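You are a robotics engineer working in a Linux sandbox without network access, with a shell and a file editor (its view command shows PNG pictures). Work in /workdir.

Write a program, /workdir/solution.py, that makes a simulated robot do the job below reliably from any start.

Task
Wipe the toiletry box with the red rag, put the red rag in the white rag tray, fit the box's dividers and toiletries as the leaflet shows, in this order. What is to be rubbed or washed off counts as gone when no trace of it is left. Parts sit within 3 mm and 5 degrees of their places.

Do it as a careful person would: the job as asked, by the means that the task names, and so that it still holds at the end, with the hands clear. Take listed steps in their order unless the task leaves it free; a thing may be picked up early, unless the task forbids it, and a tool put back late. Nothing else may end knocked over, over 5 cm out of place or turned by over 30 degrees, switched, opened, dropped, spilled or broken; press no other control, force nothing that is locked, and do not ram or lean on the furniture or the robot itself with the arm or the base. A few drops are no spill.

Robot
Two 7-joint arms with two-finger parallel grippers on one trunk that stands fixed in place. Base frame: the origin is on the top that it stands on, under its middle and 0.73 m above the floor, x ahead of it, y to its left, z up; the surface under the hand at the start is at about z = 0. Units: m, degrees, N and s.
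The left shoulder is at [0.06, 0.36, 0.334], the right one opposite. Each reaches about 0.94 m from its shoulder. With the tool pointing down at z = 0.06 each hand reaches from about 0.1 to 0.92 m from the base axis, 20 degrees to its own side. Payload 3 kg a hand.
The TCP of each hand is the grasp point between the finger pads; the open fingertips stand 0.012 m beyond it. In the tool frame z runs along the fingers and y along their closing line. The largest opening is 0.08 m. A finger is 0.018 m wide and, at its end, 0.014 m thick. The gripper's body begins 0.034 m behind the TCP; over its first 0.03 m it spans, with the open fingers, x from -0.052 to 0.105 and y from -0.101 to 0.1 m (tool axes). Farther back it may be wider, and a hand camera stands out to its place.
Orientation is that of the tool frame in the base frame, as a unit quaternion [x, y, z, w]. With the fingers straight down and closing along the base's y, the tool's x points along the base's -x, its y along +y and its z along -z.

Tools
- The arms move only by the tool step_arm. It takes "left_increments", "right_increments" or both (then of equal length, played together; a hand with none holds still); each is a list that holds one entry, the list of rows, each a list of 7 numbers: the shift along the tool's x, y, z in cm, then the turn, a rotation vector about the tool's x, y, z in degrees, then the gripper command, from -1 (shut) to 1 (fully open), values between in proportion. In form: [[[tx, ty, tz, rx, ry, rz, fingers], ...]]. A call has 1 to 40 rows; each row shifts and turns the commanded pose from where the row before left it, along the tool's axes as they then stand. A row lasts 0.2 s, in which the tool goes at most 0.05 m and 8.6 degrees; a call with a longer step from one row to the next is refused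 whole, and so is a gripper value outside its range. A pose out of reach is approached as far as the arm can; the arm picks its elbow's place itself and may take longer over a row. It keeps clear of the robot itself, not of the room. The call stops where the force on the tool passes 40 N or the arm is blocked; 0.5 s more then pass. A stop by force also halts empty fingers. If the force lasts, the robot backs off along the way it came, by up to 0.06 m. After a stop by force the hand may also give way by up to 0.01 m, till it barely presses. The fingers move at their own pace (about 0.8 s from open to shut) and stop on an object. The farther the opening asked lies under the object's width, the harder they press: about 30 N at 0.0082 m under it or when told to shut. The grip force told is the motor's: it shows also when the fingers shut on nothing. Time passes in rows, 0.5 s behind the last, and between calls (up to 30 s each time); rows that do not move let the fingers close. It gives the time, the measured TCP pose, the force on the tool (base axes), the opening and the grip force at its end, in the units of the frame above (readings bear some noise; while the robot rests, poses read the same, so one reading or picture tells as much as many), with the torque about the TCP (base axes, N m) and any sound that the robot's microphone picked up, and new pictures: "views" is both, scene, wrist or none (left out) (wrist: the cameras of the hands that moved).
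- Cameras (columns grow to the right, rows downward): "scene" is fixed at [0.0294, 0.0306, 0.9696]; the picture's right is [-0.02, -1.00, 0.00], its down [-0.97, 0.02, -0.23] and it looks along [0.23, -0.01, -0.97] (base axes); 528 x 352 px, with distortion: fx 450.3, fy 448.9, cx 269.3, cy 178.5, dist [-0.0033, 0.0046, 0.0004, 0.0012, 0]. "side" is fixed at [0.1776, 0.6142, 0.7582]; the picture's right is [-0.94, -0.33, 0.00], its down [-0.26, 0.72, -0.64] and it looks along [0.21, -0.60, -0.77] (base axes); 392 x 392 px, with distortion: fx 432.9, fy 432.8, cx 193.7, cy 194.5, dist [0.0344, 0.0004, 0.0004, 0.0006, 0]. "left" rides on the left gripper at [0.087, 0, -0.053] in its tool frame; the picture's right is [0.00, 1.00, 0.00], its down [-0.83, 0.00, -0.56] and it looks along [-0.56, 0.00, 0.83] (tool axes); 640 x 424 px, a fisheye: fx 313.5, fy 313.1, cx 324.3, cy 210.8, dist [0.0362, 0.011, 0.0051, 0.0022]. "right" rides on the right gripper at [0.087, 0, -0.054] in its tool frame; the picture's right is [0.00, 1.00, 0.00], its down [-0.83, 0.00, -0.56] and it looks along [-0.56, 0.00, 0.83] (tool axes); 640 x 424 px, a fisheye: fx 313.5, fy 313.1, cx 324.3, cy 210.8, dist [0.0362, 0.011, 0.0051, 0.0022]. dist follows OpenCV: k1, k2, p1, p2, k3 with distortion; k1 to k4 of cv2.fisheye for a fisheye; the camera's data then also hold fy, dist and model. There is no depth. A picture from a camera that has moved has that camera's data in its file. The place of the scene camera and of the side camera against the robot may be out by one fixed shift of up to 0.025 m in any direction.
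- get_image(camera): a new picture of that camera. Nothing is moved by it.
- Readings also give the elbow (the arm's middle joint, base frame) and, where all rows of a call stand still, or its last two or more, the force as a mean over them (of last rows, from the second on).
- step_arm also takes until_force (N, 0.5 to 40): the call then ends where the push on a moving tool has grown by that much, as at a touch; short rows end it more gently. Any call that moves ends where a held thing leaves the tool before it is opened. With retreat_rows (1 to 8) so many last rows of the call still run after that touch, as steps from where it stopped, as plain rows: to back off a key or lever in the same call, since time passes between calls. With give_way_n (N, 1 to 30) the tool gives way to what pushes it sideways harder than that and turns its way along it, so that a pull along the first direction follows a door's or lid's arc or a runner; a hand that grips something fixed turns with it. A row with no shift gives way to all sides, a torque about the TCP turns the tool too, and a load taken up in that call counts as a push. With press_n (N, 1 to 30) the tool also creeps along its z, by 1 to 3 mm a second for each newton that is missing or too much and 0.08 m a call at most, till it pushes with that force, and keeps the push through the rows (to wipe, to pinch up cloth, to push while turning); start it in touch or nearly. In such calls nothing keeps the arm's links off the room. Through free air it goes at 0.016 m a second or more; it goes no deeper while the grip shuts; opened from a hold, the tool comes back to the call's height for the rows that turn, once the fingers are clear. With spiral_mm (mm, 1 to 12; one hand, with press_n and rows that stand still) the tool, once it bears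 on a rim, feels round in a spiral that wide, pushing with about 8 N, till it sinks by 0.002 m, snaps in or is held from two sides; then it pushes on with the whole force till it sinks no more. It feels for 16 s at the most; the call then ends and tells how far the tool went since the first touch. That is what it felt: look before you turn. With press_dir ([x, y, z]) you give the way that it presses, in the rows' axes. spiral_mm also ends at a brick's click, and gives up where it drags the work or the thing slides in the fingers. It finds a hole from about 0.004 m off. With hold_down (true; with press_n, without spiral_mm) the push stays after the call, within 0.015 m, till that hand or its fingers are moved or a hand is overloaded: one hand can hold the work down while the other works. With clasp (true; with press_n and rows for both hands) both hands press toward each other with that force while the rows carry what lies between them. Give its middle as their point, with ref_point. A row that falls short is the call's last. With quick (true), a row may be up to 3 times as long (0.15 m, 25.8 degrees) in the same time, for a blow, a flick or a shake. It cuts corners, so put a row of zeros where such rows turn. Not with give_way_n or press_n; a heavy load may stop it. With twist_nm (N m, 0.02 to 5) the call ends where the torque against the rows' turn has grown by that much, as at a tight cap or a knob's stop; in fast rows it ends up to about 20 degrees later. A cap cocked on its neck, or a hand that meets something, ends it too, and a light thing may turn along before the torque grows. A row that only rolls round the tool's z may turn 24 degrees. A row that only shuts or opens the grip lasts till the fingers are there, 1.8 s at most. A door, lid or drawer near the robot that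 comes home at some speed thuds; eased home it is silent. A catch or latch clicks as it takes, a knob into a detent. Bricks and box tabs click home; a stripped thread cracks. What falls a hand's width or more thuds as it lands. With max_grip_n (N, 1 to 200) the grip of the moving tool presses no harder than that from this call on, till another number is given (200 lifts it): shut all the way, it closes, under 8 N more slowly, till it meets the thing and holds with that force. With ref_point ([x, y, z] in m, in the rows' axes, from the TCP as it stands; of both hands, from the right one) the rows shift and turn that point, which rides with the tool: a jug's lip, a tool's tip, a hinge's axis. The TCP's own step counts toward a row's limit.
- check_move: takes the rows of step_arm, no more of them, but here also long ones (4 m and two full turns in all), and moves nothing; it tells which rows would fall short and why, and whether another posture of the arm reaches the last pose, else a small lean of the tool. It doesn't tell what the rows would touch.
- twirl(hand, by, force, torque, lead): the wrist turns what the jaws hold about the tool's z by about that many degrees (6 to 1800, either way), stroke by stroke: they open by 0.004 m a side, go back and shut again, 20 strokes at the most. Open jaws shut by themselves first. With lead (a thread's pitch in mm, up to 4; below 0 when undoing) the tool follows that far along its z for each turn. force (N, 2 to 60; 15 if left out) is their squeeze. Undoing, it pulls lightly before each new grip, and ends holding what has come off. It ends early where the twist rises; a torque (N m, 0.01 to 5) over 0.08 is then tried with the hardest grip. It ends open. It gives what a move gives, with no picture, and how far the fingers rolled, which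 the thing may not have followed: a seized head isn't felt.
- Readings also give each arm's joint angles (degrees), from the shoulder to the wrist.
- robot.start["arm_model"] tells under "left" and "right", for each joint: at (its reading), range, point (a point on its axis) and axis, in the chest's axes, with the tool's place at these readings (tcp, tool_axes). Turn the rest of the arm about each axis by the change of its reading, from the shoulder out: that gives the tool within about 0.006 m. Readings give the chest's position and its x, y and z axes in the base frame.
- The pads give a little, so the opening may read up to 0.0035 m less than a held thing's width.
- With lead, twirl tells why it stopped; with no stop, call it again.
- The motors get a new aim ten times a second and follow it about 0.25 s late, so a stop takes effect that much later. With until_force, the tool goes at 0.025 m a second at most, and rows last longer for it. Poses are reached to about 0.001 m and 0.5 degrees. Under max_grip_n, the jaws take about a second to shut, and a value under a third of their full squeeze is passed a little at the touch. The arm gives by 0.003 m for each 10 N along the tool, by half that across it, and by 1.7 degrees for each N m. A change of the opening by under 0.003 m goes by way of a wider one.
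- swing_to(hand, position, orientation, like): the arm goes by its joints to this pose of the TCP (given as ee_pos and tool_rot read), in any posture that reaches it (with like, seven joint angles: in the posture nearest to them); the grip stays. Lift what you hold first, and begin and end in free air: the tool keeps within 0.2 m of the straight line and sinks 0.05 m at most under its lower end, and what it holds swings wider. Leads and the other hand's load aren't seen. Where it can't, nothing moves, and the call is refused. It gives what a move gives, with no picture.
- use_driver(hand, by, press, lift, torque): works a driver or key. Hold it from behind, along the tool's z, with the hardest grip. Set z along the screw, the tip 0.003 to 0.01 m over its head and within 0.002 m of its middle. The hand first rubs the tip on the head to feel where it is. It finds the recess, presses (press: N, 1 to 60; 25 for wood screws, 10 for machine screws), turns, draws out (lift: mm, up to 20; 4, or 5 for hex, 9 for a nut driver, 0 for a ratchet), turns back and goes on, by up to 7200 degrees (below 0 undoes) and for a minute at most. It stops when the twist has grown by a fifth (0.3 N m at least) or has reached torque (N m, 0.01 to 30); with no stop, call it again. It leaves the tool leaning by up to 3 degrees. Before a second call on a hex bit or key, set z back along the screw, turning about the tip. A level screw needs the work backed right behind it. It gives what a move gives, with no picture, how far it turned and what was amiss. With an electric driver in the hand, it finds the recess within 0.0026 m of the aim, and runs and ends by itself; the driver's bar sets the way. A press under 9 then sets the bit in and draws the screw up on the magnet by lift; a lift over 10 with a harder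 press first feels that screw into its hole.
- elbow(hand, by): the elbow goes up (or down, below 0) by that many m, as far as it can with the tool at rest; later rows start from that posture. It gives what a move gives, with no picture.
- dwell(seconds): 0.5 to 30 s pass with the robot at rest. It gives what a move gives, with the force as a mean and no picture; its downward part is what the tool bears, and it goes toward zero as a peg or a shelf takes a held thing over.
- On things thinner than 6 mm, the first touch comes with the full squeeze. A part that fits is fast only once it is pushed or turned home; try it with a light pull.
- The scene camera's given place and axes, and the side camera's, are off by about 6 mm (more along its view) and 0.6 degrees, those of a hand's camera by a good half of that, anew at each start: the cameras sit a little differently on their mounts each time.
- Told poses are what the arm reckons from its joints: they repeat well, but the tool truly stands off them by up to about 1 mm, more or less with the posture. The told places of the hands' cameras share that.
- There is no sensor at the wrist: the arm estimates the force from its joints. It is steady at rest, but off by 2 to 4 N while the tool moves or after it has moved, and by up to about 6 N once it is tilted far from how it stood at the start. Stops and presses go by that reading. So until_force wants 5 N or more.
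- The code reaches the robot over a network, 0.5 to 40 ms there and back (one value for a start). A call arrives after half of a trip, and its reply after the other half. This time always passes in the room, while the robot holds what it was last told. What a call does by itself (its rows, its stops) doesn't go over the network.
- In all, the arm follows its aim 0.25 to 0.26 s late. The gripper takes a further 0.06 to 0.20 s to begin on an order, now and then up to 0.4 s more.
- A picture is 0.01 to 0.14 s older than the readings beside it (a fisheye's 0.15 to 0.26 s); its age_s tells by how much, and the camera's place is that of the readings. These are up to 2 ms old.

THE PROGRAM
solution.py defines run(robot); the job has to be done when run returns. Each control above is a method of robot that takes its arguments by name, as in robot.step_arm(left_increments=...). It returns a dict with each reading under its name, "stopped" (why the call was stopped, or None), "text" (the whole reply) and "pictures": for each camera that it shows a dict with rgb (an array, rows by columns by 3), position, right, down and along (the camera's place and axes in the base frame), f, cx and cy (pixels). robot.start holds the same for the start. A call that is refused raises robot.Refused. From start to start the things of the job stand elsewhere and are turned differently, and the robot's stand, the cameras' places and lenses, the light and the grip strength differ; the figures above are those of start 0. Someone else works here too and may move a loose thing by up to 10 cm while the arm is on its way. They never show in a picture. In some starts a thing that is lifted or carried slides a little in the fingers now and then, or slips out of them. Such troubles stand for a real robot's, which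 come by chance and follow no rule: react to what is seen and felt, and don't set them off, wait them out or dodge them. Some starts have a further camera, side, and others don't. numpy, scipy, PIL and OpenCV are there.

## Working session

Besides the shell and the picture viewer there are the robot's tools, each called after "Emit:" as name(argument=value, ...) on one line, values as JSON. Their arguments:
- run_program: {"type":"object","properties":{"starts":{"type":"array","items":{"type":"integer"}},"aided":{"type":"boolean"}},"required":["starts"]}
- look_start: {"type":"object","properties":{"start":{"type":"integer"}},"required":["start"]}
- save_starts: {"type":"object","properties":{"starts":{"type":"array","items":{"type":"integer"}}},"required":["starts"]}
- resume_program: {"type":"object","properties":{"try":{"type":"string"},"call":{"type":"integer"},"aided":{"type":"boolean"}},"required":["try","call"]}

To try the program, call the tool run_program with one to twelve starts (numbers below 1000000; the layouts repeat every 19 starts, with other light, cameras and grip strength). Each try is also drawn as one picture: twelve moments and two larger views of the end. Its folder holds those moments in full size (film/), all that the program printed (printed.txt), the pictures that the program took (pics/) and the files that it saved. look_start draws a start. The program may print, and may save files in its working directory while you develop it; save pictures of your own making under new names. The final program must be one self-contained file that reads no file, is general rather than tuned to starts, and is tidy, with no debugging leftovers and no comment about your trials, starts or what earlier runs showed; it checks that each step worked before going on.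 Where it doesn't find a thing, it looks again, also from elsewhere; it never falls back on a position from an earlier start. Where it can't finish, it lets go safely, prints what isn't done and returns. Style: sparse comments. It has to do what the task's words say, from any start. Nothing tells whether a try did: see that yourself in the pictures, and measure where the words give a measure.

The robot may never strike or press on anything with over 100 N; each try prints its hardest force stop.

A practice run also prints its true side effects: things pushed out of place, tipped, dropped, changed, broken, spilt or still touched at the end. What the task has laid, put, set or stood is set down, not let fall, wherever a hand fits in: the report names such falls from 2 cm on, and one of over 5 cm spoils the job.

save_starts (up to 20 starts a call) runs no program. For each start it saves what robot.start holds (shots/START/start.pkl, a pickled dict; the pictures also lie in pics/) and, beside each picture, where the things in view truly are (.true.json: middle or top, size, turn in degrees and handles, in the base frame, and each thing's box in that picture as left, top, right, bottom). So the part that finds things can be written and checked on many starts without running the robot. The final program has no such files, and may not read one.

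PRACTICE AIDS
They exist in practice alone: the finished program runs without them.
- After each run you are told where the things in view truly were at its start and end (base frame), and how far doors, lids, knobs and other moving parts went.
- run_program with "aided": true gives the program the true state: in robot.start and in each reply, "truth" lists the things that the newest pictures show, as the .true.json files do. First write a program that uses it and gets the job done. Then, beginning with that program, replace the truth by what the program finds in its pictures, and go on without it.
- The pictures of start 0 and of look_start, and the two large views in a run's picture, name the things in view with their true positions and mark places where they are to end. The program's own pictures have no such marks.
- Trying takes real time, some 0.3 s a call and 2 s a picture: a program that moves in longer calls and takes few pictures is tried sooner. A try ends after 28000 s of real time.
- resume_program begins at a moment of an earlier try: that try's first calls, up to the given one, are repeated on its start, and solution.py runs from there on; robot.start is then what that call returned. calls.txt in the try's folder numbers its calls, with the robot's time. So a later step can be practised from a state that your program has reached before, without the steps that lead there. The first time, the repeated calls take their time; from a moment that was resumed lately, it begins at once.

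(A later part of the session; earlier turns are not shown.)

```bash
cd /workdir && cat src/d_shot.py src/e_things.py
```

```text
def ramp(value, low, high):
    return np.clip((value - low) / (high - low), 0, 1)


# Mixes of red, green and blue in which a thing stands out bright; 'any' is for edges of either sense.
CHANNELS = {'grey': [0.45, 0.4, 0.15], 'any': [0.4, 0.35, 0.25], 'white': [0.2, 0, 0.8], 'orange': [1, 0, -1],
            'green': [-1, 2, -1], 'pink': [0.8, -2, 1.2]}

# From 0 to 1, given log(red / green), log(blue / green) and the brightness against the table's.
LIKENESS = {
    'table': lambda r, b, v: (abs(r + b + 0.19) < 0.09) & (abs(r - b + 0.02) < 0.13) & (v > 0.25),
    'plywood': lambda r, b, v: ramp(v, 0.75, 1.4) * ramp(r - b, 0.12, 0.22) * ramp(r - b, 0.6, 0.45),
    'shaded plywood': lambda r, b, v: ramp(v, 0.5, 0.9) * ramp(r - b, 0.12, 0.22) * ramp(r - b, 0.6, 0.45),
    'white': lambda r, b, v: ramp(v, 0.7, 1.2) * ramp(np.hypot(r, b), 0.12, 0.07),
    'orange': lambda r, b, v: ramp(r - b, 0.38, 0.6) * ramp(b, -0.1, -0.2) * ramp(v, 0.3, 0.5),
    'green': lambda r, b, v: ramp(r + b, -0.3, -0.5) * ramp(r, -0.1, -0.2),
    'pink': lambda r, b, v: ramp(b, 0.03, 0.08) * ramp(r, 0.03, 0.08) * ramp(r - b, 0.3, 0.2),
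    'red': lambda r, b, v: ramp(r, 0.07, 0.12) * ramp(abs(b + 0.035) - 0.1 * r, 0.065, 0.035) * ramp(v, 0.25, 0.4),
}


class Shot:
    """A hand camera's picture, white-balanced on the table."""

    def __init__(self, picture, arm):
        self.arm, self.pose, self.channels = arm, arm.pose, {}
        self.lens = picture['dist']
        self.focal = np.array([picture['f'], picture['fy']])
        self.centre = np.array([picture['cx'], picture['cy']])
        # Reckoned from the TCP, so that what is seen agrees with where the fingers go.
        self.told_origin = arm.position + arm.rotation @ CAMERA
        frame = np.array([picture['right'], picture['down'], picture['along']]).T
        self.told_frame = Rotation.from_matrix(frame).as_matrix()
        self.place()
        self.tcp, self.tool = arm.position, arm.rotation
        self.size = np.array(picture['rgb'].shape[1::-1])
        self.open = self.unblocked(arm.width)
        self.balance(picture['rgb'].astype(np.float32))

    def place(self, nudge=np.zeros(6)):
        mount = self.arm.mount
        self.origin = self.told_origin + self.told_frame @ mount[:3] + nudge[:3]
        self.frame = (Rotation.from_rotvec(nudge[3:]).as_matrix() @ self.told_frame
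                      @ Rotation.from_rotvec(mount[3:]).as_matrix())

    def bend(self, angle):
        k, a2 = self.lens, angle * angle
        return 1 + a2 * (k[0] + a2 * (k[1] + a2 * (k[2] + a2 * k[3])))

    def project(self, points):
        local = (points - self.origin) @ self.frame
        radius = np.hypot(local[..., 0], local[..., 1]) + 1e-12
        angle = np.arctan2(radius, local[..., 2])
        return local[..., :2] * (angle * self.bend(angle) / radius)[..., None] * self.focal + self.centre

    def rays(self, pixels):
        flat = (pixels - self.centre) / self.focal
        angle = radius = np.linalg.norm(flat, axis=-1, keepdims=True) + 1e-12
        for _ in range(8):
            angle = radius / self.bend(angle)
        return np.concatenate([flat / radius * np.sin(angle), np.cos(angle)], -1) @ self.frame.T

    def on_level(self, pixels, height):
        rays = self.rays(pixels)
        return self.origin + rays * ((height - self.origin[2]) / np.minimum(rays[..., 2], -1e-3))[..., None]

    def pick(self, image, pixels, mode=cv2.INTER_LINEAR):
        flat = np.clip(pixels.reshape(-1, 2), -99, 2000).astype(np.float32)
        padded = np.vstack([flat, np.zeros((-len(flat) % 1024, 2), np.float32)]).reshape(-1, 1024, 2)
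        values = cv2.remap(np.asarray(image, np.float32), padded, None, mode)
        return values.reshape(-1, *image.shape[2:])[:len(flat)].reshape(*pixels.shape[:-1], *image.shape[2:])

    def sample(self, image, points):
        return self.pick(image, self.project(points))

    def sees(self, points):
        return self.sample(self.open, points) > 0.99

    def outline(self, points, grow=0):
        mask = np.zeros(self.size[::-1], np.uint8)
        hull = cv2.convexHull(np.int32(np.clip(self.project(points), -3000, 3000)))
        cv2.fillConvexPoly(mask, hull, 1)
        if grow:
            cv2.polylines(mask, [hull], True, 1, 2 * grow)
        return mask > 0

    def without(self, things):
        """The same picture with these things blanked out."""
        shot = copy(self)
        for thing in things:
            for block in thing.blocks:
                shot.open = shot.open & ~self.outline(thing.world(list(product(*zip(*block)))), 3)
        return shot

    def unblocked(self, width):
        free = np.zeros(self.size[::-1], bool)
        free[3:-3, 3:-3] = True
        fingers = finger_points(width)
        for side in (fingers[fingers[:, 1] > 0], fingers[fingers[:, 1] < 0]):
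            for part in (side[side[:, 2] > -0.015], side[side[:, 2] < -0.007]):
                free &= ~self.outline(self.tcp + part @ self.tool.T, 7)
        columns, rows = np.meshgrid(np.arange(self.size[0]), np.arange(self.size[1]))
        u, v = (columns - self.centre[0]) / self.focal[0], (rows - self.centre[1]) / self.focal[1]
        return free & (v < 0.6 - 0.17 * u * u) & (np.hypot(u, v) < 1.14)

    def balance(self, rgb):
        smooth = cv2.GaussianBlur(rgb, (0, 0), 1.2) + 4
        pixels = np.stack(np.meshgrid(np.arange(0, self.size[0], 4), np.arange(0, self.size[1], 4)), -1).reshape(-1, 2)
        ground = self.on_level(pixels, 0)
        colours = smooth[pixels[:, 1], pixels[:, 0]]
        tint = np.log(colours[:, ::2] / colours[:, 1:2])
        table = (self.open[pixels[:, 1], pixels[:, 0]] & (abs(ground[:, 0] - 0.25) < 0.3) & (abs(ground[:, 1]) < 0.6)
                 & (tint.sum(1) < -0.11) & (tint.min(1) > -0.3) & (tint.max(1) < 0.05) & (colours[:, 1] > 35))
        if table.sum() > 200:
            self.arm.table_colour = np.median(colours[table], 0)
        gain = np.float32([90, 100, 92] / self.arm.table_colour)
        self.rgb, smooth = rgb * gain, smooth * gain
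        self.light = smooth[..., 1] / 100
        self.red, self.blue = np.log(smooth[..., 0] / smooth[..., 1]), np.log(smooth[..., 2] / smooth[..., 1])

    def channel(self, name):
        if name not in self.channels:
            self.channels[name] = cv2.GaussianBlur(self.rgb @ np.float32(CHANNELS[name]), (0, 0), 0.6)
        return self.channels[name]

    def likeness(self, name):
        return np.float32(LIKENESS[name](self.red, self.blue, self.light))


def line(a, b, count):
    return np.array(a, float) + np.outer((np.arange(count) + 0.5) / count, np.subtract(b, a))


def ring(radius, count=24):
    a = np.linspace(0, 2 * np.pi, count, endpoint=False)
    return radius * np.stack([np.cos(a), np.sin(a), 0 * a], -1)


def frame_of(half_x, half_y, pitch=0.003):
    return shell([-half_x, -half_y], [half_x, half_y], pitch)


def edge(a, b, inward, count, channel='grey'):
    """Samples of a straight edge: points, tangents, ways to the bright side, channel."""
    return line(a, b, count), np.tile(unit(np.subtract(b, a)), (count, 1)), np.tile(inward, (count, 1)), channel


def cylinder_outline(eye, radius, low, high, channel, ends=(True, True)):
    out = ring(1, 36)
    facing = out @ eye > radius
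    edges = []
    for wanted, height, arc in zip(ends, (low, high), (facing == (eye[2] > low), facing != (eye[2] > high))):
        if wanted:
            edges.append((out[arc] * radius + Z * height, np.cross(Z, out[arc]), -out[arc], channel))
    away = np.hypot(*eye[:2])
    if away > 2 * radius:
        for side in (-1, 1):
            n = turn(side * np.degrees(np.arccos(radius / away))) @ [*eye[:2] / away, 0]
            edges.append(edge(n * radius + Z * low, n * radius + Z * high, -n, int((high - low) / 0.0025), channel))
    return edges


def border(eye, radius, height, inward, channel):
    """The near half of a line that runs round a cylinder."""
    out = ring(1, 36)
    out = out[out @ unit(eye * [1, 1, 0]) > 0.35]
    return out * radius + Z * height, np.cross(Z, out), np.tile(inward, (len(out), 1)), channel


def block_outline(eye, low, high, channel, margin=0.003):
    ends, edges = np.array([low, high]), []
    for along, a, b in ((0, 1, 2), (1, 2, 0), (2, 0, 1)):
        for i, j in product((0, 1), repeat=2):
            corner, inward = np.zeros(3), np.zeros(3)
            corner[[a, b]], inward[[a, b]] = (ends[i, a], ends[j, b]), (1 - 2 * i, 1 - 2 * j)
            facing = (eye - corner) * inward < 0
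            first, last = (corner + np.eye(3)[along] * (ends[k, along] + margin * (1 - 2 * k)) for k in (0, 1))
            if facing[a] != facing[b]:
                edges.append(edge(first, last, unit(inward), int(2.4 * np.sqrt(1000 * (last - first).max())), channel))
    return edges


def hoops(radius, *heights):
    return np.vstack([ring(radius, 6) + Z * height for height in heights])


def column(half, low, high):
    return [-half, -half, low], [half, half, high]


# The pose is the hand's, in the frame of the thing.
Grip = namedtuple('Grip', 'pose width merit')


class Thing:
    """A rigid thing with its origin under its middle.

    Blocks are (low corner, high corner); holds are (twist, height, offset toward the camera, width, merit).
    """
    PITCHES, PITCH_COST = (0, 10, -10, 20, -20, 32, 44, 58, 72), 0.08
    # How far it may come to hang lower if it slides in the fingers.
    SAG = 0.035
    is_round = in_holder = False
    foot = drop = 0.0
    yaws = [0]
    least_score = 0.5
    symmetry = 15
    # Turns about its middle that its colours do not tell apart.
    lookalikes = [np.eye(3)]

    def __init__(self, name):
        self.name, self.position, self.rotation = name, None, np.eye(3)

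    def put(self, position, yaw=0.0):
        self.position, self.rotation = np.array(position, float), turn(yaw)

    @property
    def place(self):
        return self.position, self.rotation

    @property
    def yaw(self):
        return heading(self.rotation[:, 0])

    @property
    def upright(self):
        return bool(self.rotation[2, 2] > 0.995)

    @property
    def middle(self):
        return Z * self.blocks[-1][1][2] / 2

    @property
    def bearing(self):
        """The way that it points when it lies."""
        return heading(self.rotation @ (self.spine[-1] - self.spine[0]))

    @property
    def spine(self):
        return line(Z * 0.01, Z * (self.blocks[0][1][2] - 0.01), 3)

    @property
    def top(self):
        return self.world(self.surface)[:, 2].max()

    @cached_property
    def surface(self):
        if self.is_round:
            return np.vstack([tube(high[0], low[2], high[2], 0.01) for low, high in self.blocks])
        return np.vstack([shell(low, high, 0.01) for low, high in self.blocks])

    def world(self, points):
        return self.position + np.asarray(points) @ self.rotation.T

    def local(self, points):
        return (points - self.position) @ self.rotation

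    def prisms(self):
        if not self.upright:
            centre, (a, b), yaw = cv2.minAreaRect(np.float32(self.world(self.surface)[:, :2]))
            return [prism(centre, yaw, a / 2, b / 2, self.top)]
        parts = []
        for low, high in np.array(self.blocks):
            half, top = (high - low) / 2, self.position[2] + high[2]
            size = (0, 0, top, half[0]) if self.is_round else (half[0], half[1], top)
            parts.append(prism(self.world((low + high) / 2), self.yaw, *size))
        return parts

    def with_room(self, grips):
        """Those of the grips that keep the hand's body off the thing."""
        return [g for g in grips if solid_gap((self.surface - g.pose[:3]) @ axes(g.pose), HAND_PARTS).min() > 0.001]

    @cached_property
    def grips(self):
        """The ways to take it where it stands."""
        own = [prism([0, 0], 0, *((0, 0, high[2], high[0]) if self.is_round else high)) for _, high in self.blocks]
        grips = [Grip(pose_at(turn(twist) @ [-offset, 0, height], twist, pitch), width,
                      merit - self.PITCH_COST * abs(pitch - 8) - 0.6 * max(pitch - 44, 0))
                 for twist, height, offset, width, merit in self.holds for pitch in self.PITCHES]
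        return [g for g in grips if distance(carried(g.pose, HAND_BODY), own).min() > 0.0015]

    @cached_property
    def odd_grips(self):
        """The ways to take it from any side."""
        return self.with_room([Grip(pose_at(Z * height, 0, pitch), self.width, -60 * abs(height - 0.55 * self.height))
                               for height in np.linspace(0.014, self.holds[0][1], 6)
                               for pitch in np.outer((1, -1), (10, 25, 40, 48, 65, 90, 110, 132)).flat])

    def fallen_grips(self):
        return self.odd_grips

    def marks(self, eye):
        """Spots that tell one end from the other: bright ones, dark ones, their channel and their surface's normal."""
        return []

    def turned(self, poses):
        """The poses, each in all the turns about the upright axis that leave the thing's shape the same."""
        return np.stack([moved(poses, OWN_FRAME, (0 * Z, turn(k))) for k in range(0, 360, self.symmetry)], 1)

    def hides(self, points, eye):
        blocks, start = np.array(self.blocks), self.local(points)[:, None]
        ray = self.local(eye) - start
        ray = np.where(abs(ray) < 1e-9, 1e-9, ray)
        a, b = (blocks[:, 0] + 2e-4 - start) / ray, (blocks[:, 1] - 2e-4 - start) / ray
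        enter, leave = np.minimum(a, b).max(-1), np.maximum(a, b).min(-1)
        return ((enter < leave) & (leave > 0) & (enter < 1)).any(1)


class Box(Thing):
    """x runs along the box and +y points at its tall wall."""
    L, W, INNER_L, INNER_W, SLOT_END = 0.115, 0.075, 0.103, 0.063, 0.066
    FLOOR, RIM, TALL, SLOT_X, SLOT_HALF = 0.006, 0.05, 0.08, 0.03435, 0.0036
    blocks = [([-L, -W, 0], [L, -INNER_W, RIM]), ([-L, INNER_W, 0], [L, W, RIM]), ([-L, SLOT_END, 0], [L, W, TALL]),
              ([-L, -W, 0], [-INNER_L, W, RIM]), ([INNER_L, -W, 0], [L, W, RIM])]
    yaws = range(0, 360, 3)
    symmetry = 360
    least_score = 0.35

    def pattern(self):
        low_rim = frame_of(0.109, 0.069)
        beside = np.vstack([frame_of(0.123, 0.083), frame_of(0.095, 0.055)])
        return [('plywood', self.RIM, low_rim[low_rim[:, 1] < 0.055], 0.7),
                ('plywood', self.RIM, beside[beside[:, 1] < 0.04], -0.6),
                ('plywood', self.TALL, line([-0.113, 0.0705], [0.113, 0.0705], 70), 0.3),
                ('plywood', self.TALL, line([-0.113, 0.083], [0.113, 0.083], 70), -0.2)]

    def edges(self, eye, fine):
        L, W, l, w, wall, rim, tall = self.L, self.W, self.INNER_L, self.INNER_W, self.SLOT_END, self.RIM, self.TALL
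        floor, slot, half = self.FLOOR, self.SLOT_X, self.SLOT_HALF
        edges = [edge([-L, -W, rim], [L, -W, rim], Y, 36), edge([-L, W, tall], [L, W, tall], -Y, 30),
                 edge([-L, wall, tall], [L, wall, tall], Y, 30)]
        edges += [edge([s * L, -W, rim], [s * L, w, rim], -s * X, 24) for s in (-1, 1)]
        for a, b in ((0.003 - l, -slot - 0.006), (0.006 - slot, slot - 0.006), (slot + 0.006, l - 0.003)):
            edges.append(edge([a, -w, rim], [b, -w, rim], -Y, 8))
            if fine:
                edges.append(edge([a, wall, rim], [b, wall, rim], -Y, 6))
                edges += [edge([a, s * w, floor], [b, s * w, floor], -s * Y, 4) for s in (-1, 1)]
        for s, t in ((-1, -1), (-1, 1), (1, -1), (1, 1)):
            edges.append(edge([s * l, t * 0.006, rim], [s * l, t * 0.06, rim], s * X, 8))
            if fine:
                edges.append(edge([s * l, t * 0.007, floor], [s * l, t * 0.06, floor], -s * X, 4))
                if t * (eye[1] - t * half) > -0.004:
                    edges.append(edge([s * l, t * half, floor + 0.004], [s * l, t * half, rim - 0.003], t * Y, 5))
                for u in (-1, 1):
                    x = t * slot + u * half
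                    if u * (eye[0] - x) > -0.004:
                        edges.append(edge([x, s * w, floor + 0.004], [x, s * w, rim - 0.003], u * X, 5))
        return edges


class Divider(Thing):
    HEIGHT, HALF = 0.044, 0.003
    in_holder, foot = True, 0.008
    yaws = range(0, 180, 3)
    least_score = 0.3
    symmetry = 180
    width, height = 2 * HALF, HEIGHT
    PITCHES, PITCH_COST, SAG = Thing.PITCHES[:7], 0.3, 0.07
    lookalikes = [np.eye(3), about(X, 180)]
    holds = [(0, height, offset, 0.006, merit - 400 * abs(offset))
             for height, merit in ((0.029, 0), (0.033, -4), (0.038, -14), (0.042, -25))
             for offset in (0, 0.014, -0.014, 0.03, -0.03)]

    def __init__(self, name, length):
        super().__init__(name)
        self.reach, self.is_short = length / 2, length < 0.17
        self.tries = self.slides = 0
        self.drop = 0.0 if self.is_short else 0.01
        self.blocks = [([-self.reach, -self.HALF, 0], [self.reach, self.HALF, self.HEIGHT])]
        self.notches = [(0, 0.033)] if self.is_short else [(-Box.SLOT_X, 0.011), (Box.SLOT_X, 0.011)]

    @property
    def stations(self):
        return np.linspace(-1, 1, 9) * (self.reach - 0.011)

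    @property
    def spine(self):
        return line(self.middle - X * self.reach, self.middle + X * self.reach, 5)

    @cached_property
    def odd_grips(self):
        grips = [Grip(pose_at([x, 0, height], 0, pitch), self.width, -150 * abs(x) - 0.05 * abs(wrap(pitch, 180)))
                 for x, height, pitch in product(self.stations, (0.015, 0.029), (0, 25, -25, 45, 135, 180, 205))]
        grips += [Grip(pose_at([x, side * 0.004, self.HEIGHT / 2], 0, 0, -90 * side), self.HEIGHT, 0)
                  for x, side in product(self.stations, (-1, 1))]
        return self.with_room(grips)

    def fallen_grips(self):
        """If it lies fairly flat, it can be taken by its long edges with the very fingertips."""
        grips = []
        for x in self.stations if abs(self.rotation[2, 1]) > 0.8 else []:
            section = self.world([[x, y, z] for y in (-self.HALF, self.HALF) for z in (0, self.HEIGHT)])
            lowest = section[:, 2].min() * (section[:, 2].min() > 0.004)
            for twist, pitch, under in product((0, 180), (0, 20, -20), (0.005, -0.0015 * (lowest > 0))):
                pose = pose_at(section.mean(0), self.yaw + twist, pitch)
                pose[2] = max(lowest - under, 0.0005) + tip_depth(pose)
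                grips.append(Grip(moved(pose, self.place, OWN_FRAME), self.HEIGHT, 400 * under - 0.3 * abs(pitch)))
        return self.odd_grips + self.with_room(grips)

    def colours(self):
        def face(half_x, half_z, pitch):
            return np.insert(frame_of(self.reach + half_x, half_z, pitch), 1, 0, 1) + self.middle

        return [[(name, face(-0.006, 0.015, 0.018), 1), (name, face(0.007, 0.03, 0.02), -0.7),
                 (name, face(0.012, 0.01, 1), -0.3)] for name in ('plywood', 'shaded plywood')]

    def outline(self, eye):
        if abs(self.rotation[2, 2]) < 0.96:
            return block_outline(eye, *self.blocks[0], 'any')
        r, h, z = self.reach, self.HALF, self.HEIGHT * (self.rotation[2, 2] > 0)
        return [e for s in (-1, 1) for e in (edge([0.002 - r, s * h, z], [r - 0.002, s * h, z], -s * Y, 32),
                                             edge([s * r, -h / 2, z], [s * r, h / 2, z], -s * X, 6))]

    def marks(self, eye):
        side, marks = np.sign(eye[1]), []
        for x, z in self.notches:
            end = np.sign(z - self.HEIGHT / 2)
            face = line([x, side * self.HALF, z - 0.008], [x, side * self.HALF, z + 0.008], 8)
            mouth = line([x, -0.002, z + 0.011 * end], [x, 0.002, z + 0.011 * end], 8)
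            marks += [(np.vstack([notch + 0.008 * X, notch - 0.008 * X]), notch, 'grey', normal)
                      for notch, normal in ((face, side * Y), (mouth, end * Z))]
        return marks

    def pattern(self):
        def strip(a, b, y=0.0):
            return line([a, y], [b, y], int((b - a) / 0.002))

        top, r = self.foot + self.HEIGHT, self.reach
        return [('plywood', top, strip(-r, r), 0.6),
                ('plywood', top, np.vstack([strip(-r, 0.02 - r), strip(r - 0.02, r)]), 0.4),
                ('plywood', top, np.vstack([strip(-r, r, 0.01), strip(-r, r, -0.01)]), -0.7),
                ('plywood', top, np.vstack([strip(-r - 0.025, -r - 0.004), strip(r + 0.004, r + 0.025)]), -0.8)]

    def edges(self, eye, fine):
        r, h, top = self.reach, self.HALF, self.HEIGHT
        # From close by, the hand's shadow can make it darker than what lies behind it.
        close = eye[2] < top + 0.14
        sense, edges = 'any' if close else 'grey', []
        for s in (-1, 1):
            edges += [edge([s * 0.006, t * h, top], [s * (r - 0.002), t * h, top], -t * Y, 16, sense) for t in (-1, 1)]
            edges.append(edge([s * r, -h / 2, top], [s * r, h / 2, top], -s * X, 4, sense))
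            if self.is_short and (close or fine) and s * eye[0] > -0.02:
                edges.append(edge([s * 0.0036, -h / 2, top], [s * 0.0036, h / 2, top], s * X, 3))
            if close and s * eye[0] > r + 0.008 and abs(eye[1]) < h:
                edges += [edge([s * r, t * h, 0.002], [s * r, t * h, top - 0.002], -t * Y, 6, sense) for t in (-1, 1)]
                edges.append(edge([s * r, -h / 2, 0], [s * r, h / 2, 0], Z, 4, sense))
        return edges


class Balm(Thing):
    is_round, width, height = True, 0.046, 0.068
    blocks = [column(0.023, 0, 0.068)]
    holds = [(0, 0.0605, 0, 0.046, 0), (0, 0.064, 0, 0.046, -1.5)]
    lookalikes = [np.eye(3), about(X, 180)]

    def pattern(self):
        disc = np.vstack([ring(0.018), ring(0.01, 12)])
        return [('orange', 0.068, disc, 0.6), ('orange', 0.048, disc, 0.4), ('orange', 0.068, ring(0.031), -0.5)]

    def edges(self, eye, fine):
        return (cylinder_outline(eye, 0.0227, 0.054, 0.0665, 'orange', (False, True))
                + cylinder_outline(eye, 0.0221, 0.0438, 0.047, 'orange', (True, False)))

    def colours(self):
        return [[('orange', hoops(0.013, 0.05, 0.062), 0.8), ('orange', hoops(0.013, 0.004), 0.3),
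                 ('orange', hoops(0.008, 0.025), -0.3), ('orange', hoops(0.035, 0.056), -0.3),
                 ('orange', hoops(0.008, -0.012, 0.08), -0.3)]]

    def marks(self, eye):
        near = unit(eye * [1, 1, 0])
        arc = 0.0222 * turn(np.arange(-40, 41, 10)) @ near
        return [(arc + Z * 0.05, arc + Z * 0.018, 'orange', near)]

    def outline(self, eye):
        return [*cylinder_outline(eye, 0.0227, 0.05, 0.0665, 'orange', (False, True)),
                *cylinder_outline(eye, 0.0221, 0.001, 0.0095, 'orange', (True, False)),
                *cylinder_outline(eye, 0.0222, 0.013, 0.04, 'grey', (False, False)),
                border(eye, 0.0222, 0.0438, Z, 'orange'), border(eye, 0.0222, 0.01, -Z, 'orange')]


class Lotion(Thing):
    is_round, width, height = True, 0.038, 0.11
    blocks = [column(0.019, 0, 0.086), column(0.011, 0.086, 0.11)]
    holds = [(0, 0.078, 0, 0.038, 0), (0, 0.081, 0, 0.038, -1.5), (0, 0.104, 0, 0.022, -12)]

    def pattern(self):
        return [('green', 0.074, ring(0.0155), 0.65), ('white', 0.11, ring(0.006, 12), 0.35),
                ('green', 0.074, ring(0.03), -0.3)]

    def edges(self, eye, fine):
        return (cylinder_outline(eye, 0.0107, 0.0915, 0.109, 'white')
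                + cylinder_outline(eye, 0.0185, 0.059, 0.08, 'green'))

    def colours(self):
        return [[('green', hoops(0.01, 0.066, 0.08), 0.6), ('green', hoops(0.01, 0.007), 0.35),
                 ('white', hoops(0.008, 0.028, 0.044), 0.15), ('white', hoops(0.003, 0.102), 0.15),
                 ('green', hoops(0.03, 0.007, 0.072), -0.3), ('green', hoops(0.006, -0.012, 0.036, 0.106), -0.4)]]

    def outline(self, eye):
        return [*cylinder_outline(eye, 0.0107, 0.094, 0.109, 'white', (False, True)),
                *cylinder_outline(eye, 0.0185, 0.059, 0.08, 'green', (False, False)),
                *cylinder_outline(eye, 0.0187, 0.018, 0.054, 'white', (False, False)),
                *cylinder_outline(eye, 0.0182, 0.0005, 0.0145, 'green', (True, False)),
                border(eye, 0.0187, 0.0575, -Z, 'white'), border(eye, 0.0187, 0.0155, Z, 'white')]


class Toner(Thing):
    width, height = 0.035, 0.138
    blocks = [column(0.0175, 0, 0.1045), column(0.0105, 0.1045, 0.118), column(0.0077, 0.118, 0.138)]
    holds = [(0, 0.088, -0.0055, 0.035, 0), (0, 0.1055, 0, 0.035, -5),
             *((twist, 0.088, -0.005, 0.035, -22) for twist in (-28, -15, 15, 28)),
             *((twist, 0.1195, 0, 0.021, -10) for twist in range(0, 90, 15))]
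    yaws = range(0, 90, 15)
    symmetry = 90
    lookalikes = [turn(0), turn(30), turn(60)]

    def pattern(self):
        return [('pink', 0.1, frame_of(0.014, 0.014), 0.45), ('pink', 0.06, frame_of(0.015, 0.015), 0.3),
                ('white', 0.136, ring(0.004, 8), 0.25), ('pink', 0.1, frame_of(0.023, 0.023), -0.3)]

    def edges(self, eye, fine):
        half, top = 0.0171, 0.102
        edges = cylinder_outline(eye, 0.0072, 0.125, 0.1375, 'white', (False, True))
        for n in ring(1, 4):
            t = np.cross(Z, n)
            if (n @ eye > half) != (eye[2] > top):
                edges.append(edge(n * half - t * 0.013 + Z * top, n * half + t * 0.013 + Z * top, -n, 10, 'pink'))
            if (n @ eye > half) != (t @ eye > half):
                corner = (n + t) * 0.01635
                edges.append(edge(corner + Z * 0.045, corner + Z * 0.098, -unit(n + t), 10, 'pink'))
        return edges

    def colours(self):
        return [[('pink', hoops(0.01, 0.008, 0.038, 0.066, 0.096), 0.9), ('white', hoops(0.003, 0.113, 0.13), 0.25),
                 ('pink', hoops(0.032, 0.02, 0.085), -0.3), ('pink', hoops(0.006, -0.013, 0.122), -0.3)]]

    def outline(self, eye):
        return (block_outline(eye, *column(0.0166, 0.0008, 0.1035), 'pink', 0.004)
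                + cylinder_outline(eye, 0.0072, 0.125, 0.1375, 'white', (False, True)))


class Tray(Thing):
    L, W, RIM = 0.09, 0.07, 0.025
    blocks = [([-L, -W, 0], [L, W, 0.004]), ([-L, -W, 0], [L, 0.006 - W, RIM]), ([-L, W - 0.006, 0], [L, W, RIM]),
              ([-L, -W, 0], [0.006 - L, W, RIM]), ([L - 0.006, -W, 0], [L, W, RIM])]
    yaws = range(0, 180, 3)
    symmetry = 180
    least_score = 0.45

    def pattern(self):
        return [('white', 0.022, frame_of(0.083, 0.063), 0.6), ('white', 0.01, frame_of(0.07, 0.05), 0.1),
                ('white', 0.022, frame_of(0.098, 0.078), -0.3), ('table', 0.022, frame_of(0.098, 0.078), 0.3)]

    def edges(self, eye, fine):
        x, y, z = self.L, self.W, self.RIM
        return [e for s in (-1, 1) for e in (edge([-0.07, s * y, z], [0.07, s * y, z], -s * Y, 16, 'white'),
                                             edge([s * x, -0.05, z], [s * x, 0.05, z], -s * X, 12, 'white'))]
```

```bash
cd /workdir && cat src/f_find.py
```

```text
class Grid:
    def __init__(self, low, high, pitch):
        self.pitch = pitch
        lines = [np.arange(a, b, pitch) for a, b in zip(low, high)]
        self.points = np.stack([*np.meshgrid(*lines, indexing='ij'), np.zeros([len(v) for v in lines])], -1)

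    def view(self, shots, likeness, heights):
        """The mean likeness of one level plane or several, over the pictures that show each spot."""
        total, count = 0, 0.05
        for shot in shots:
            pixels = shot.project(self.points + Z * np.array(heights)[..., None, None, None])
            seen = shot.pick(shot.open, pixels)
            total, count = total + seen * shot.pick(shot.likeness(likeness), pixels), count + seen
        return np.float32(total / count)

    def kernel(self, points, yaw):
        cells = points[:, :2] @ turn(yaw)[:2, :2].T / self.pitch
        half = int(abs(cells).max()) + 2
        kernel = np.zeros((2 * half + 1, 2 * half + 1), np.float32)
        base = np.floor(cells).astype(int)
        for corner in ((0, 0), (0, 1), (1, 0), (1, 1)):
            np.add.at(kernel, tuple((base + corner + half).T), (1 - abs(cells - base - corner)).prod(1))
        return kernel / len(points)


TABLE = Grid([-0.04, -0.5], [0.66, 0.6], 0.003)


def candidates(thing, shots, allowed, count=8):
    """The best places for the thing's pattern, as (score, position, yaw)."""
    pattern = thing.pattern()
    views = {key: TABLE.view(shots, *key) for key in {layer[:2] for layer in pattern}}
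    scores = np.array([sum(weight * cv2.filter2D(views[likeness, height], -1, TABLE.kernel(points, yaw))
                           for likeness, height, points, weight in pattern) for yaw in thing.yaws])
    best, found = np.where(allowed, scores.max(0), -1), []
    while len(found) < count and best.max() > thing.least_score:
        cell = np.unravel_index(best.argmax(), best.shape)
        point = TABLE.points[cell]
        found.append((best[cell], point + Z * thing.foot, thing.yaws[scores[:, cell[0], cell[1]].argmax()]))
        best[np.linalg.norm(TABLE.points - point, axis=-1) < 0.025] = -1
    return found


def tumbles(thing, layers, shots, centre, reach, clutter, count=4):
    """The best places for layers of colour in any attitude, by a random search that narrows."""
    pitch, random = 0.004, np.random.default_rng(0)
    grid = Grid(centre[:2] - reach, centre[:2] + reach, pitch)
    heights = np.arange(0, 0.15, pitch)
    free = ~clutter.covers(grid.points)
    volumes = {name: np.moveaxis(free * grid.view(shots, name, heights), 0, 2) for name in {one[0] for one in layers}}
    corner, rim = grid.points[0, 0], thing.surface[np.isin(thing.surface[:, 2], np.array(thing.blocks)[:, :, 2])]
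    rim = rim[ConvexHull(rim).vertices] - thing.middle

    def best(middles, rotations, number):
        middles[:, 2] = np.maximum(middles[:, 2], -(rotations[:, 2] @ rim.T).min(1))
        score = -0.6 * (middles[:, 2] + (rotations[:, 2] @ rim.T).min(1))
        for name, points, weight in layers:
            cells = (middles[:, None] - corner + (points - thing.middle) @ rotations.transpose(0, 2, 1)) / pitch
            flat = np.ravel_multi_index(np.moveaxis(np.int32(cells + 0.5), -1, 0), volumes[name].shape, 'clip')
            score += weight * volumes[name].flat[flat].mean(1)
        order = np.argsort(-score)
        # Only the best few of each neighbourhood go on.
        order = order[np.unique(np.int32(middles[order] / [0.012, 0.012, 0.02]), axis=0, return_index=True)[1]]
        order = order[np.argsort(-score[order])[:number]]
        return middles[order], rotations[order], score[order]

    def shaken(rotations, angles):
        twists = random.normal(size=(len(rotations), 3)) * angles
        return Rotation.from_rotvec(twists, degrees=True).as_matrix() @ rotations

    seeds = corner + pitch * np.argwhere(volumes[layers[0][0]] > 0.55)
    if not len(seeds):
        return []
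    n = min(300000, 200 * len(seeds))
    rotations = shaken(np.tile(about(X, 90), (n, 1, 1)), random.choice([0, 0, 10, 25, 70], (n, 1)))
    rotations = turn(random.uniform(0, 360, n)) @ rotations
    middles = random.choice(seeds, n) - rotations @ (layers[0][1].mean(0) - thing.middle)
    middles, rotations, scores = best(middles, rotations, 120)
    for scale in (1, 1, 0.7, 0.5, 0.3, 0.2):
        sizes = np.tile(np.linspace(0, scale, 120), len(middles))[:, None]
        middles = middles.repeat(120, 0) + random.normal(size=(len(sizes), 3)) * 0.008 * sizes
        middles, rotations, scores = best(middles, shaken(rotations.repeat(120, 0), 12 * sizes), 120)
    found = []
    for middle, rotation, score in zip(middles, rotations, scores):
        if score > 0.3 and all(np.linalg.norm(middle - other[1]) > 0.025 for other in found):
            found.append((score, middle, rotation))
    return found[:count]


def marked(thing, shots, others):
    """Above zero if the thing's marks show where they should, below zero if they are missing."""
    total = weights = 0.0
    for shot in shots:
        eye = thing.local(shot.origin)
        for bright, dark, channel, normal in thing.marks(eye):
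            points = thing.world(np.vstack([bright, dark]))
            if shot.sees(points).all() and not any(other.hides(points, shot.origin).any() for other in others):
                a, b = (np.median(shot.sample(shot.channel(channel), thing.world(p))) for p in (bright, dark))
                weight = max(unit(eye - dark.mean(0)) @ normal, 0) ** 2
                total, weights = total + weight * np.clip((a - b) / max(a, b, 8) - 0.15, -0.3, 0.3), weights + weight
    return total / (weights + 0.1)


def observe(thing, shot, reach, others, tumbled=False):
    """Finds the thing's edges within so many pixels of where they should be.

    Gives the model points, the pixels, the edge normals and the number of points that should show.
    """
    eye = thing.local(shot.origin)
    parts = [e for e in (thing.outline(eye) if tumbled else thing.edges(eye, reach < 3.5)) if len(e[0])]
    model, tangent, inward = (np.vstack([e[i] for e in parts]) for i in range(3))
    channels = np.concatenate([[e[3]] * len(e[0]) for e in parts])
    points = thing.world(model)
    pixels = shot.project(points)
    along = unit(shot.project(thing.world(model + 1e-4 * tangent)) - pixels)
    normal = along[:, ::-1] * [1, -1]
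    normal *= np.sign(((shot.project(thing.world(model + 1e-4 * inward)) - pixels) * normal).sum(1))[:, None]
    shown = shot.sees(points)
    for other in [*others, *([thing] if isinstance(thing, Box) else [])]:
        shown &= ~other.hides(points, shot.origin)

    steps = np.arange(-reach - 1, reach + 1.01, 0.25)
    patch = (pixels[:, None, None] + normal[:, None, None] * steps[:, None, None]
             + along[:, None, None] * np.array([[-1.5], [0], [1.5]]))
    profile = np.zeros(patch.shape[:2])
    for name in set(channels):
        profile[channels == name] = shot.pick(shot.channel(name), patch[channels == name], cv2.INTER_CUBIC).mean(-1)
    slope, steps, rows = profile[:, 4:] - profile[:, :-4], steps[2:-2], np.arange(len(model))
    slope = np.where((channels == 'any')[:, None], abs(slope), slope)
    k = (slope * np.exp(-0.5 * (steps / reach) ** 2))[:, 1:-1].argmax(1) + 1
    for _ in range(3):
        here = slope[rows, k]
        k = np.clip(k + (slope[rows, k + 1] > here) - (slope[rows, k - 1] > here), 1, len(steps) - 2)
    before, peak, after = slope[rows, k - 1], slope[rows, k], slope[rows, k + 1]
    offset = steps[k] + 0.25 * np.clip(0.5 * (before - after) / np.minimum(before - 2 * peak + after, -1e-6), -1, 1)
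    good = shown & (peak > np.maximum(2.5, 0.05 * profile[rows, k + 2])) & (abs(offset) < reach)
    # Bright things look a little larger than they are.
    pixels = pixels + normal * (offset[:, None] + 0.2)
    return model[good], pixels[good], normal[good], np.where(shown, 1, 0.35 * tumbled).sum()


def misfit(thing, shot, seen):
    model, pixels, normal, _ = seen
    return ((shot.project(thing.world(model)) - pixels) * normal).sum(1)


def descend(residuals, x, scale):
    """Robust Gauss-Newton steps; x has a prior of zero mean and unit spread."""
    base = residuals(x)
    jac = np.stack([(residuals(x + 1e-3 * e) - base) / 1e-3 for e in np.eye(len(x))], -1)
    step = np.zeros(len(x))
    for _ in range(6):
        weight = 1 / (1 + ((base + jac @ step) / scale) ** 2) / 0.6 ** 2
        step = -np.linalg.solve(jac.T * weight @ jac + np.eye(len(x)), jac.T * weight @ base + x)
    return x + step


def spread(x=0.0, y=0.0, z=0.0, roll=0.0, pitch=0.0, yaw=0.0):
    return np.array([x, y, z, *np.radians([roll, pitch, yaw])])


def fit(thing, shots, freedom, reaches, others=(), tumbled=False):
    """Moves the thing onto its edges. Gives the share of them that agree, and their number."""
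    pivot, level = thing.middle * tumbled, turn(thing.yaw)
    centre, rotation, free = thing.world(pivot), thing.rotation, np.flatnonzero(freedom)

    def residuals(x):
        change = np.zeros(6)
        change[free] = x * freedom[free]
        thing.rotation = Rotation.from_rotvec(level @ change[3:]).as_matrix() @ rotation
        thing.position = centre + level @ change[:3] - thing.rotation @ pivot
        return np.concatenate([misfit(thing, shot, s) for shot, s in zip(shots, seen)])

    x = np.zeros(len(free))
    for reach in reaches:
        seen = [observe(thing, shot, reach, others, tumbled) for shot in shots]
        x = descend(residuals, x, reach / 4)
        errors = residuals(x)
    agree = int((abs(errors) < 0.8).sum())
    return agree / max(1, sum(s[3] for s in seen)), agree


def slip_of(divider, shots):
    """How far a standing divider is off along itself, going by its ends."""
    shifts, score = np.arange(-0.035, 0.0355, 0.001), 0
    x = np.outer((-1, 1), divider.reach + np.arange(-0.0055, 0.006, 0.001)) + shifts[:, None, None]
    points = divider.world(x[..., None] * X + Z * divider.height)
    for shot in shots:
        wood = shot.sample(np.log(shot.light) + 2 * (shot.red - shot.blue), points)
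        fall = wood[..., :6].mean(-1) - wood[..., 6:].mean(-1)
        score += (np.tanh(fall) * shot.sees(points).all(-1)).sum(1) / len(shots)
    return shifts[score.argmax()] * (score.max() > score[abs(shifts) < 0.0005].max() + 0.15)


def calibrate(box, shots, others=()):
    """Finds how the hand cameras sit on their mounts from several views of the box."""
    arms = list({shot.arm.side: shot.arm for shot in shots}.values())
    position, yaw = box.position.copy(), box.yaw
    mount, play = spread(0.003, 0.003, 0.004, 0.4, 0.4, 0.4), spread(0.0005, 0.0005, 0.0005, 0.08, 0.08, 0.08)

    def residuals(x):
        box.put(position + x[:3] * [0.02, 0.02, 0.0006], yaw + 5 * x[3])
        values = x[4:].reshape(-1, 6)
        for arm, value in zip(arms, values):
            arm.mount = value * mount
        for shot, value in zip(shots, values[len(arms):]):
            shot.place(value * play)
        return np.concatenate([misfit(box, shot, s) for shot, s in zip(shots, seen)])

    x = np.zeros(4 + 6 * (len(arms) + len(shots)))
    for shot in shots:
        shot.arm.mount = np.zeros(6)
        shot.place()
    for reach in (10, 7, 5, 4, 2.5, 1.5, 1.5):
        seen = [observe(box, shot, reach, others) for shot in shots]
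        x = descend(residuals, x, reach / 4)
        residuals(x)
    return [(abs(misfit(box, shot, s)) < 0.8).sum() / max(s[3], 1) for shot, s in zip(shots, seen)]


def centre_camera(divider, shot):
    """Corrects the camera's mount by a divider that is known to lie midway between the fingers."""
    before = divider.place
    share = fit(divider, [shot], spread(y=0.003, z=0.0004, yaw=0.5), (14, 8, 4, 2.5, 1.5))[0]
    offset = (divider.position - before[0]) @ shot.tool[:, 1]
    divider.position, divider.rotation = before
    if share > 0.4 and abs(offset) < 0.0025:
        shot.arm.mount[0] -= 0.8 * offset
        shot.place()


DUSTY_FLOOR = Grid([-0.0755, -0.0375], [0.076, 0.038], 0.001).points + Z * Box.FLOOR


def speckle(box, shot):
    """The fine pattern on the box's floor, without the wood's grain, which runs lengthwise."""
    light = np.log(shot.sample(shot.channel('any'), box.world(DUSTY_FLOOR)) + 4)
    return np.clip(ndimage.gaussian_filter(light, 0.7) - ndimage.gaussian_filter(light, (2.5, 0.7)), -0.03, 0.03)


def grain(shot):
    """Stripes, outlines and cross edges, each freed of the lighting."""
    light, slopes = np.log(shot.channel('any') + 6), []
    for blur, order, window in (((1.5, 0.8), (0, 1), (4, 2.5)), ((1.2, 2.5), (1, 0), (12, 3))):
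        slope = ndimage.gaussian_filter(light, blur, order=order)
        slopes.append(slope / (np.sqrt(ndimage.gaussian_filter(slope ** 2, window)) + 0.012))
    return np.dstack([slopes[0], abs(slopes[0]), abs(slopes[1])])


class Seat:
    """How a divider sat in the fingers when it was taken, and how its upper edge looked then."""
    DROPS = np.arange(-0.005, 0.0255, 0.001)
    PIVOTS = np.r_[-39:-12:3, -12:13, 15:40:3]

    def __init__(self, part, shot):
        self.part, self.shot, self.position, self.rotation = part, shot, part.position, part.rotation
        self.tcp, eye = part.local(shot.tcp), part.local(shot.origin)
        side = np.sign(eye[0] - self.tcp[0])
        x = eye[0] - side * np.tan(np.linspace(-0.3, 1.25, 120)) * (eye[2] - part.HEIGHT)
        grid = np.meshgrid(x[abs(x) < part.reach + 0.003], np.linspace(-0.0036, 0.0036, 25), [part.HEIGHT])
        points = np.stack(grid, -1).reshape(-1, 3)
        self.points = points[shot.project(part.world(points))[:, 1] > 3] - self.tcp
        x, y = side * self.points[:, 0], abs(self.points[:, 1] + self.tcp[1])
        self.weights = np.stack([y < 0.0022, x > 0.014, y < 0.0018], -1)
        self.look = self.features(grain(shot), self.points)

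    def features(self, image, points):
        values = self.shot.sample(image, self.position + (points + self.tcp) @ self.rotation.T)
        values = (values - (values * self.weights).sum(-2, keepdims=True) / self.weights.sum(0)) * self.weights
        return unit(values.reshape(*values.shape[:-2], -1))

    def update(self, shot):
        """Puts the divider where it now hangs, and tells whether it is still held well."""
        image, part = grain(shot), self.part

        def match(pivot, bend):
            points = self.points @ (turn(bend) @ about(Y, pivot)).T
            return self.features(image, points - Z * self.DROPS[:, None, None]) @ self.look

        scores = np.max([[match(pivot, bend) for pivot in self.PIVOTS] for bend in (-0.4, -0.2, 0, 0.2, 0.4)], 0)
        i, j = np.unravel_index(scores.argmax(), scores.shape)
        still = abs(self.DROPS) + abs(np.radians(self.PIVOTS))[:, None] * part.reach < 0.0026
        pivot, drop = (self.PIVOTS[i], self.DROPS[j]) if scores.max() > scores[still].max() + 0.02 else (0, 0)
        rotation = shot.tool @ self.shot.tool.T @ self.rotation
        part.rotation = rotation @ about(Y, pivot)
        part.position = shot.tcp - rotation[:, 2] * drop - part.rotation @ self.tcp
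        return scores.max() > 0.42 - 0.12 * part.slides and abs(pivot) < 4 and drop < 0.0065
```

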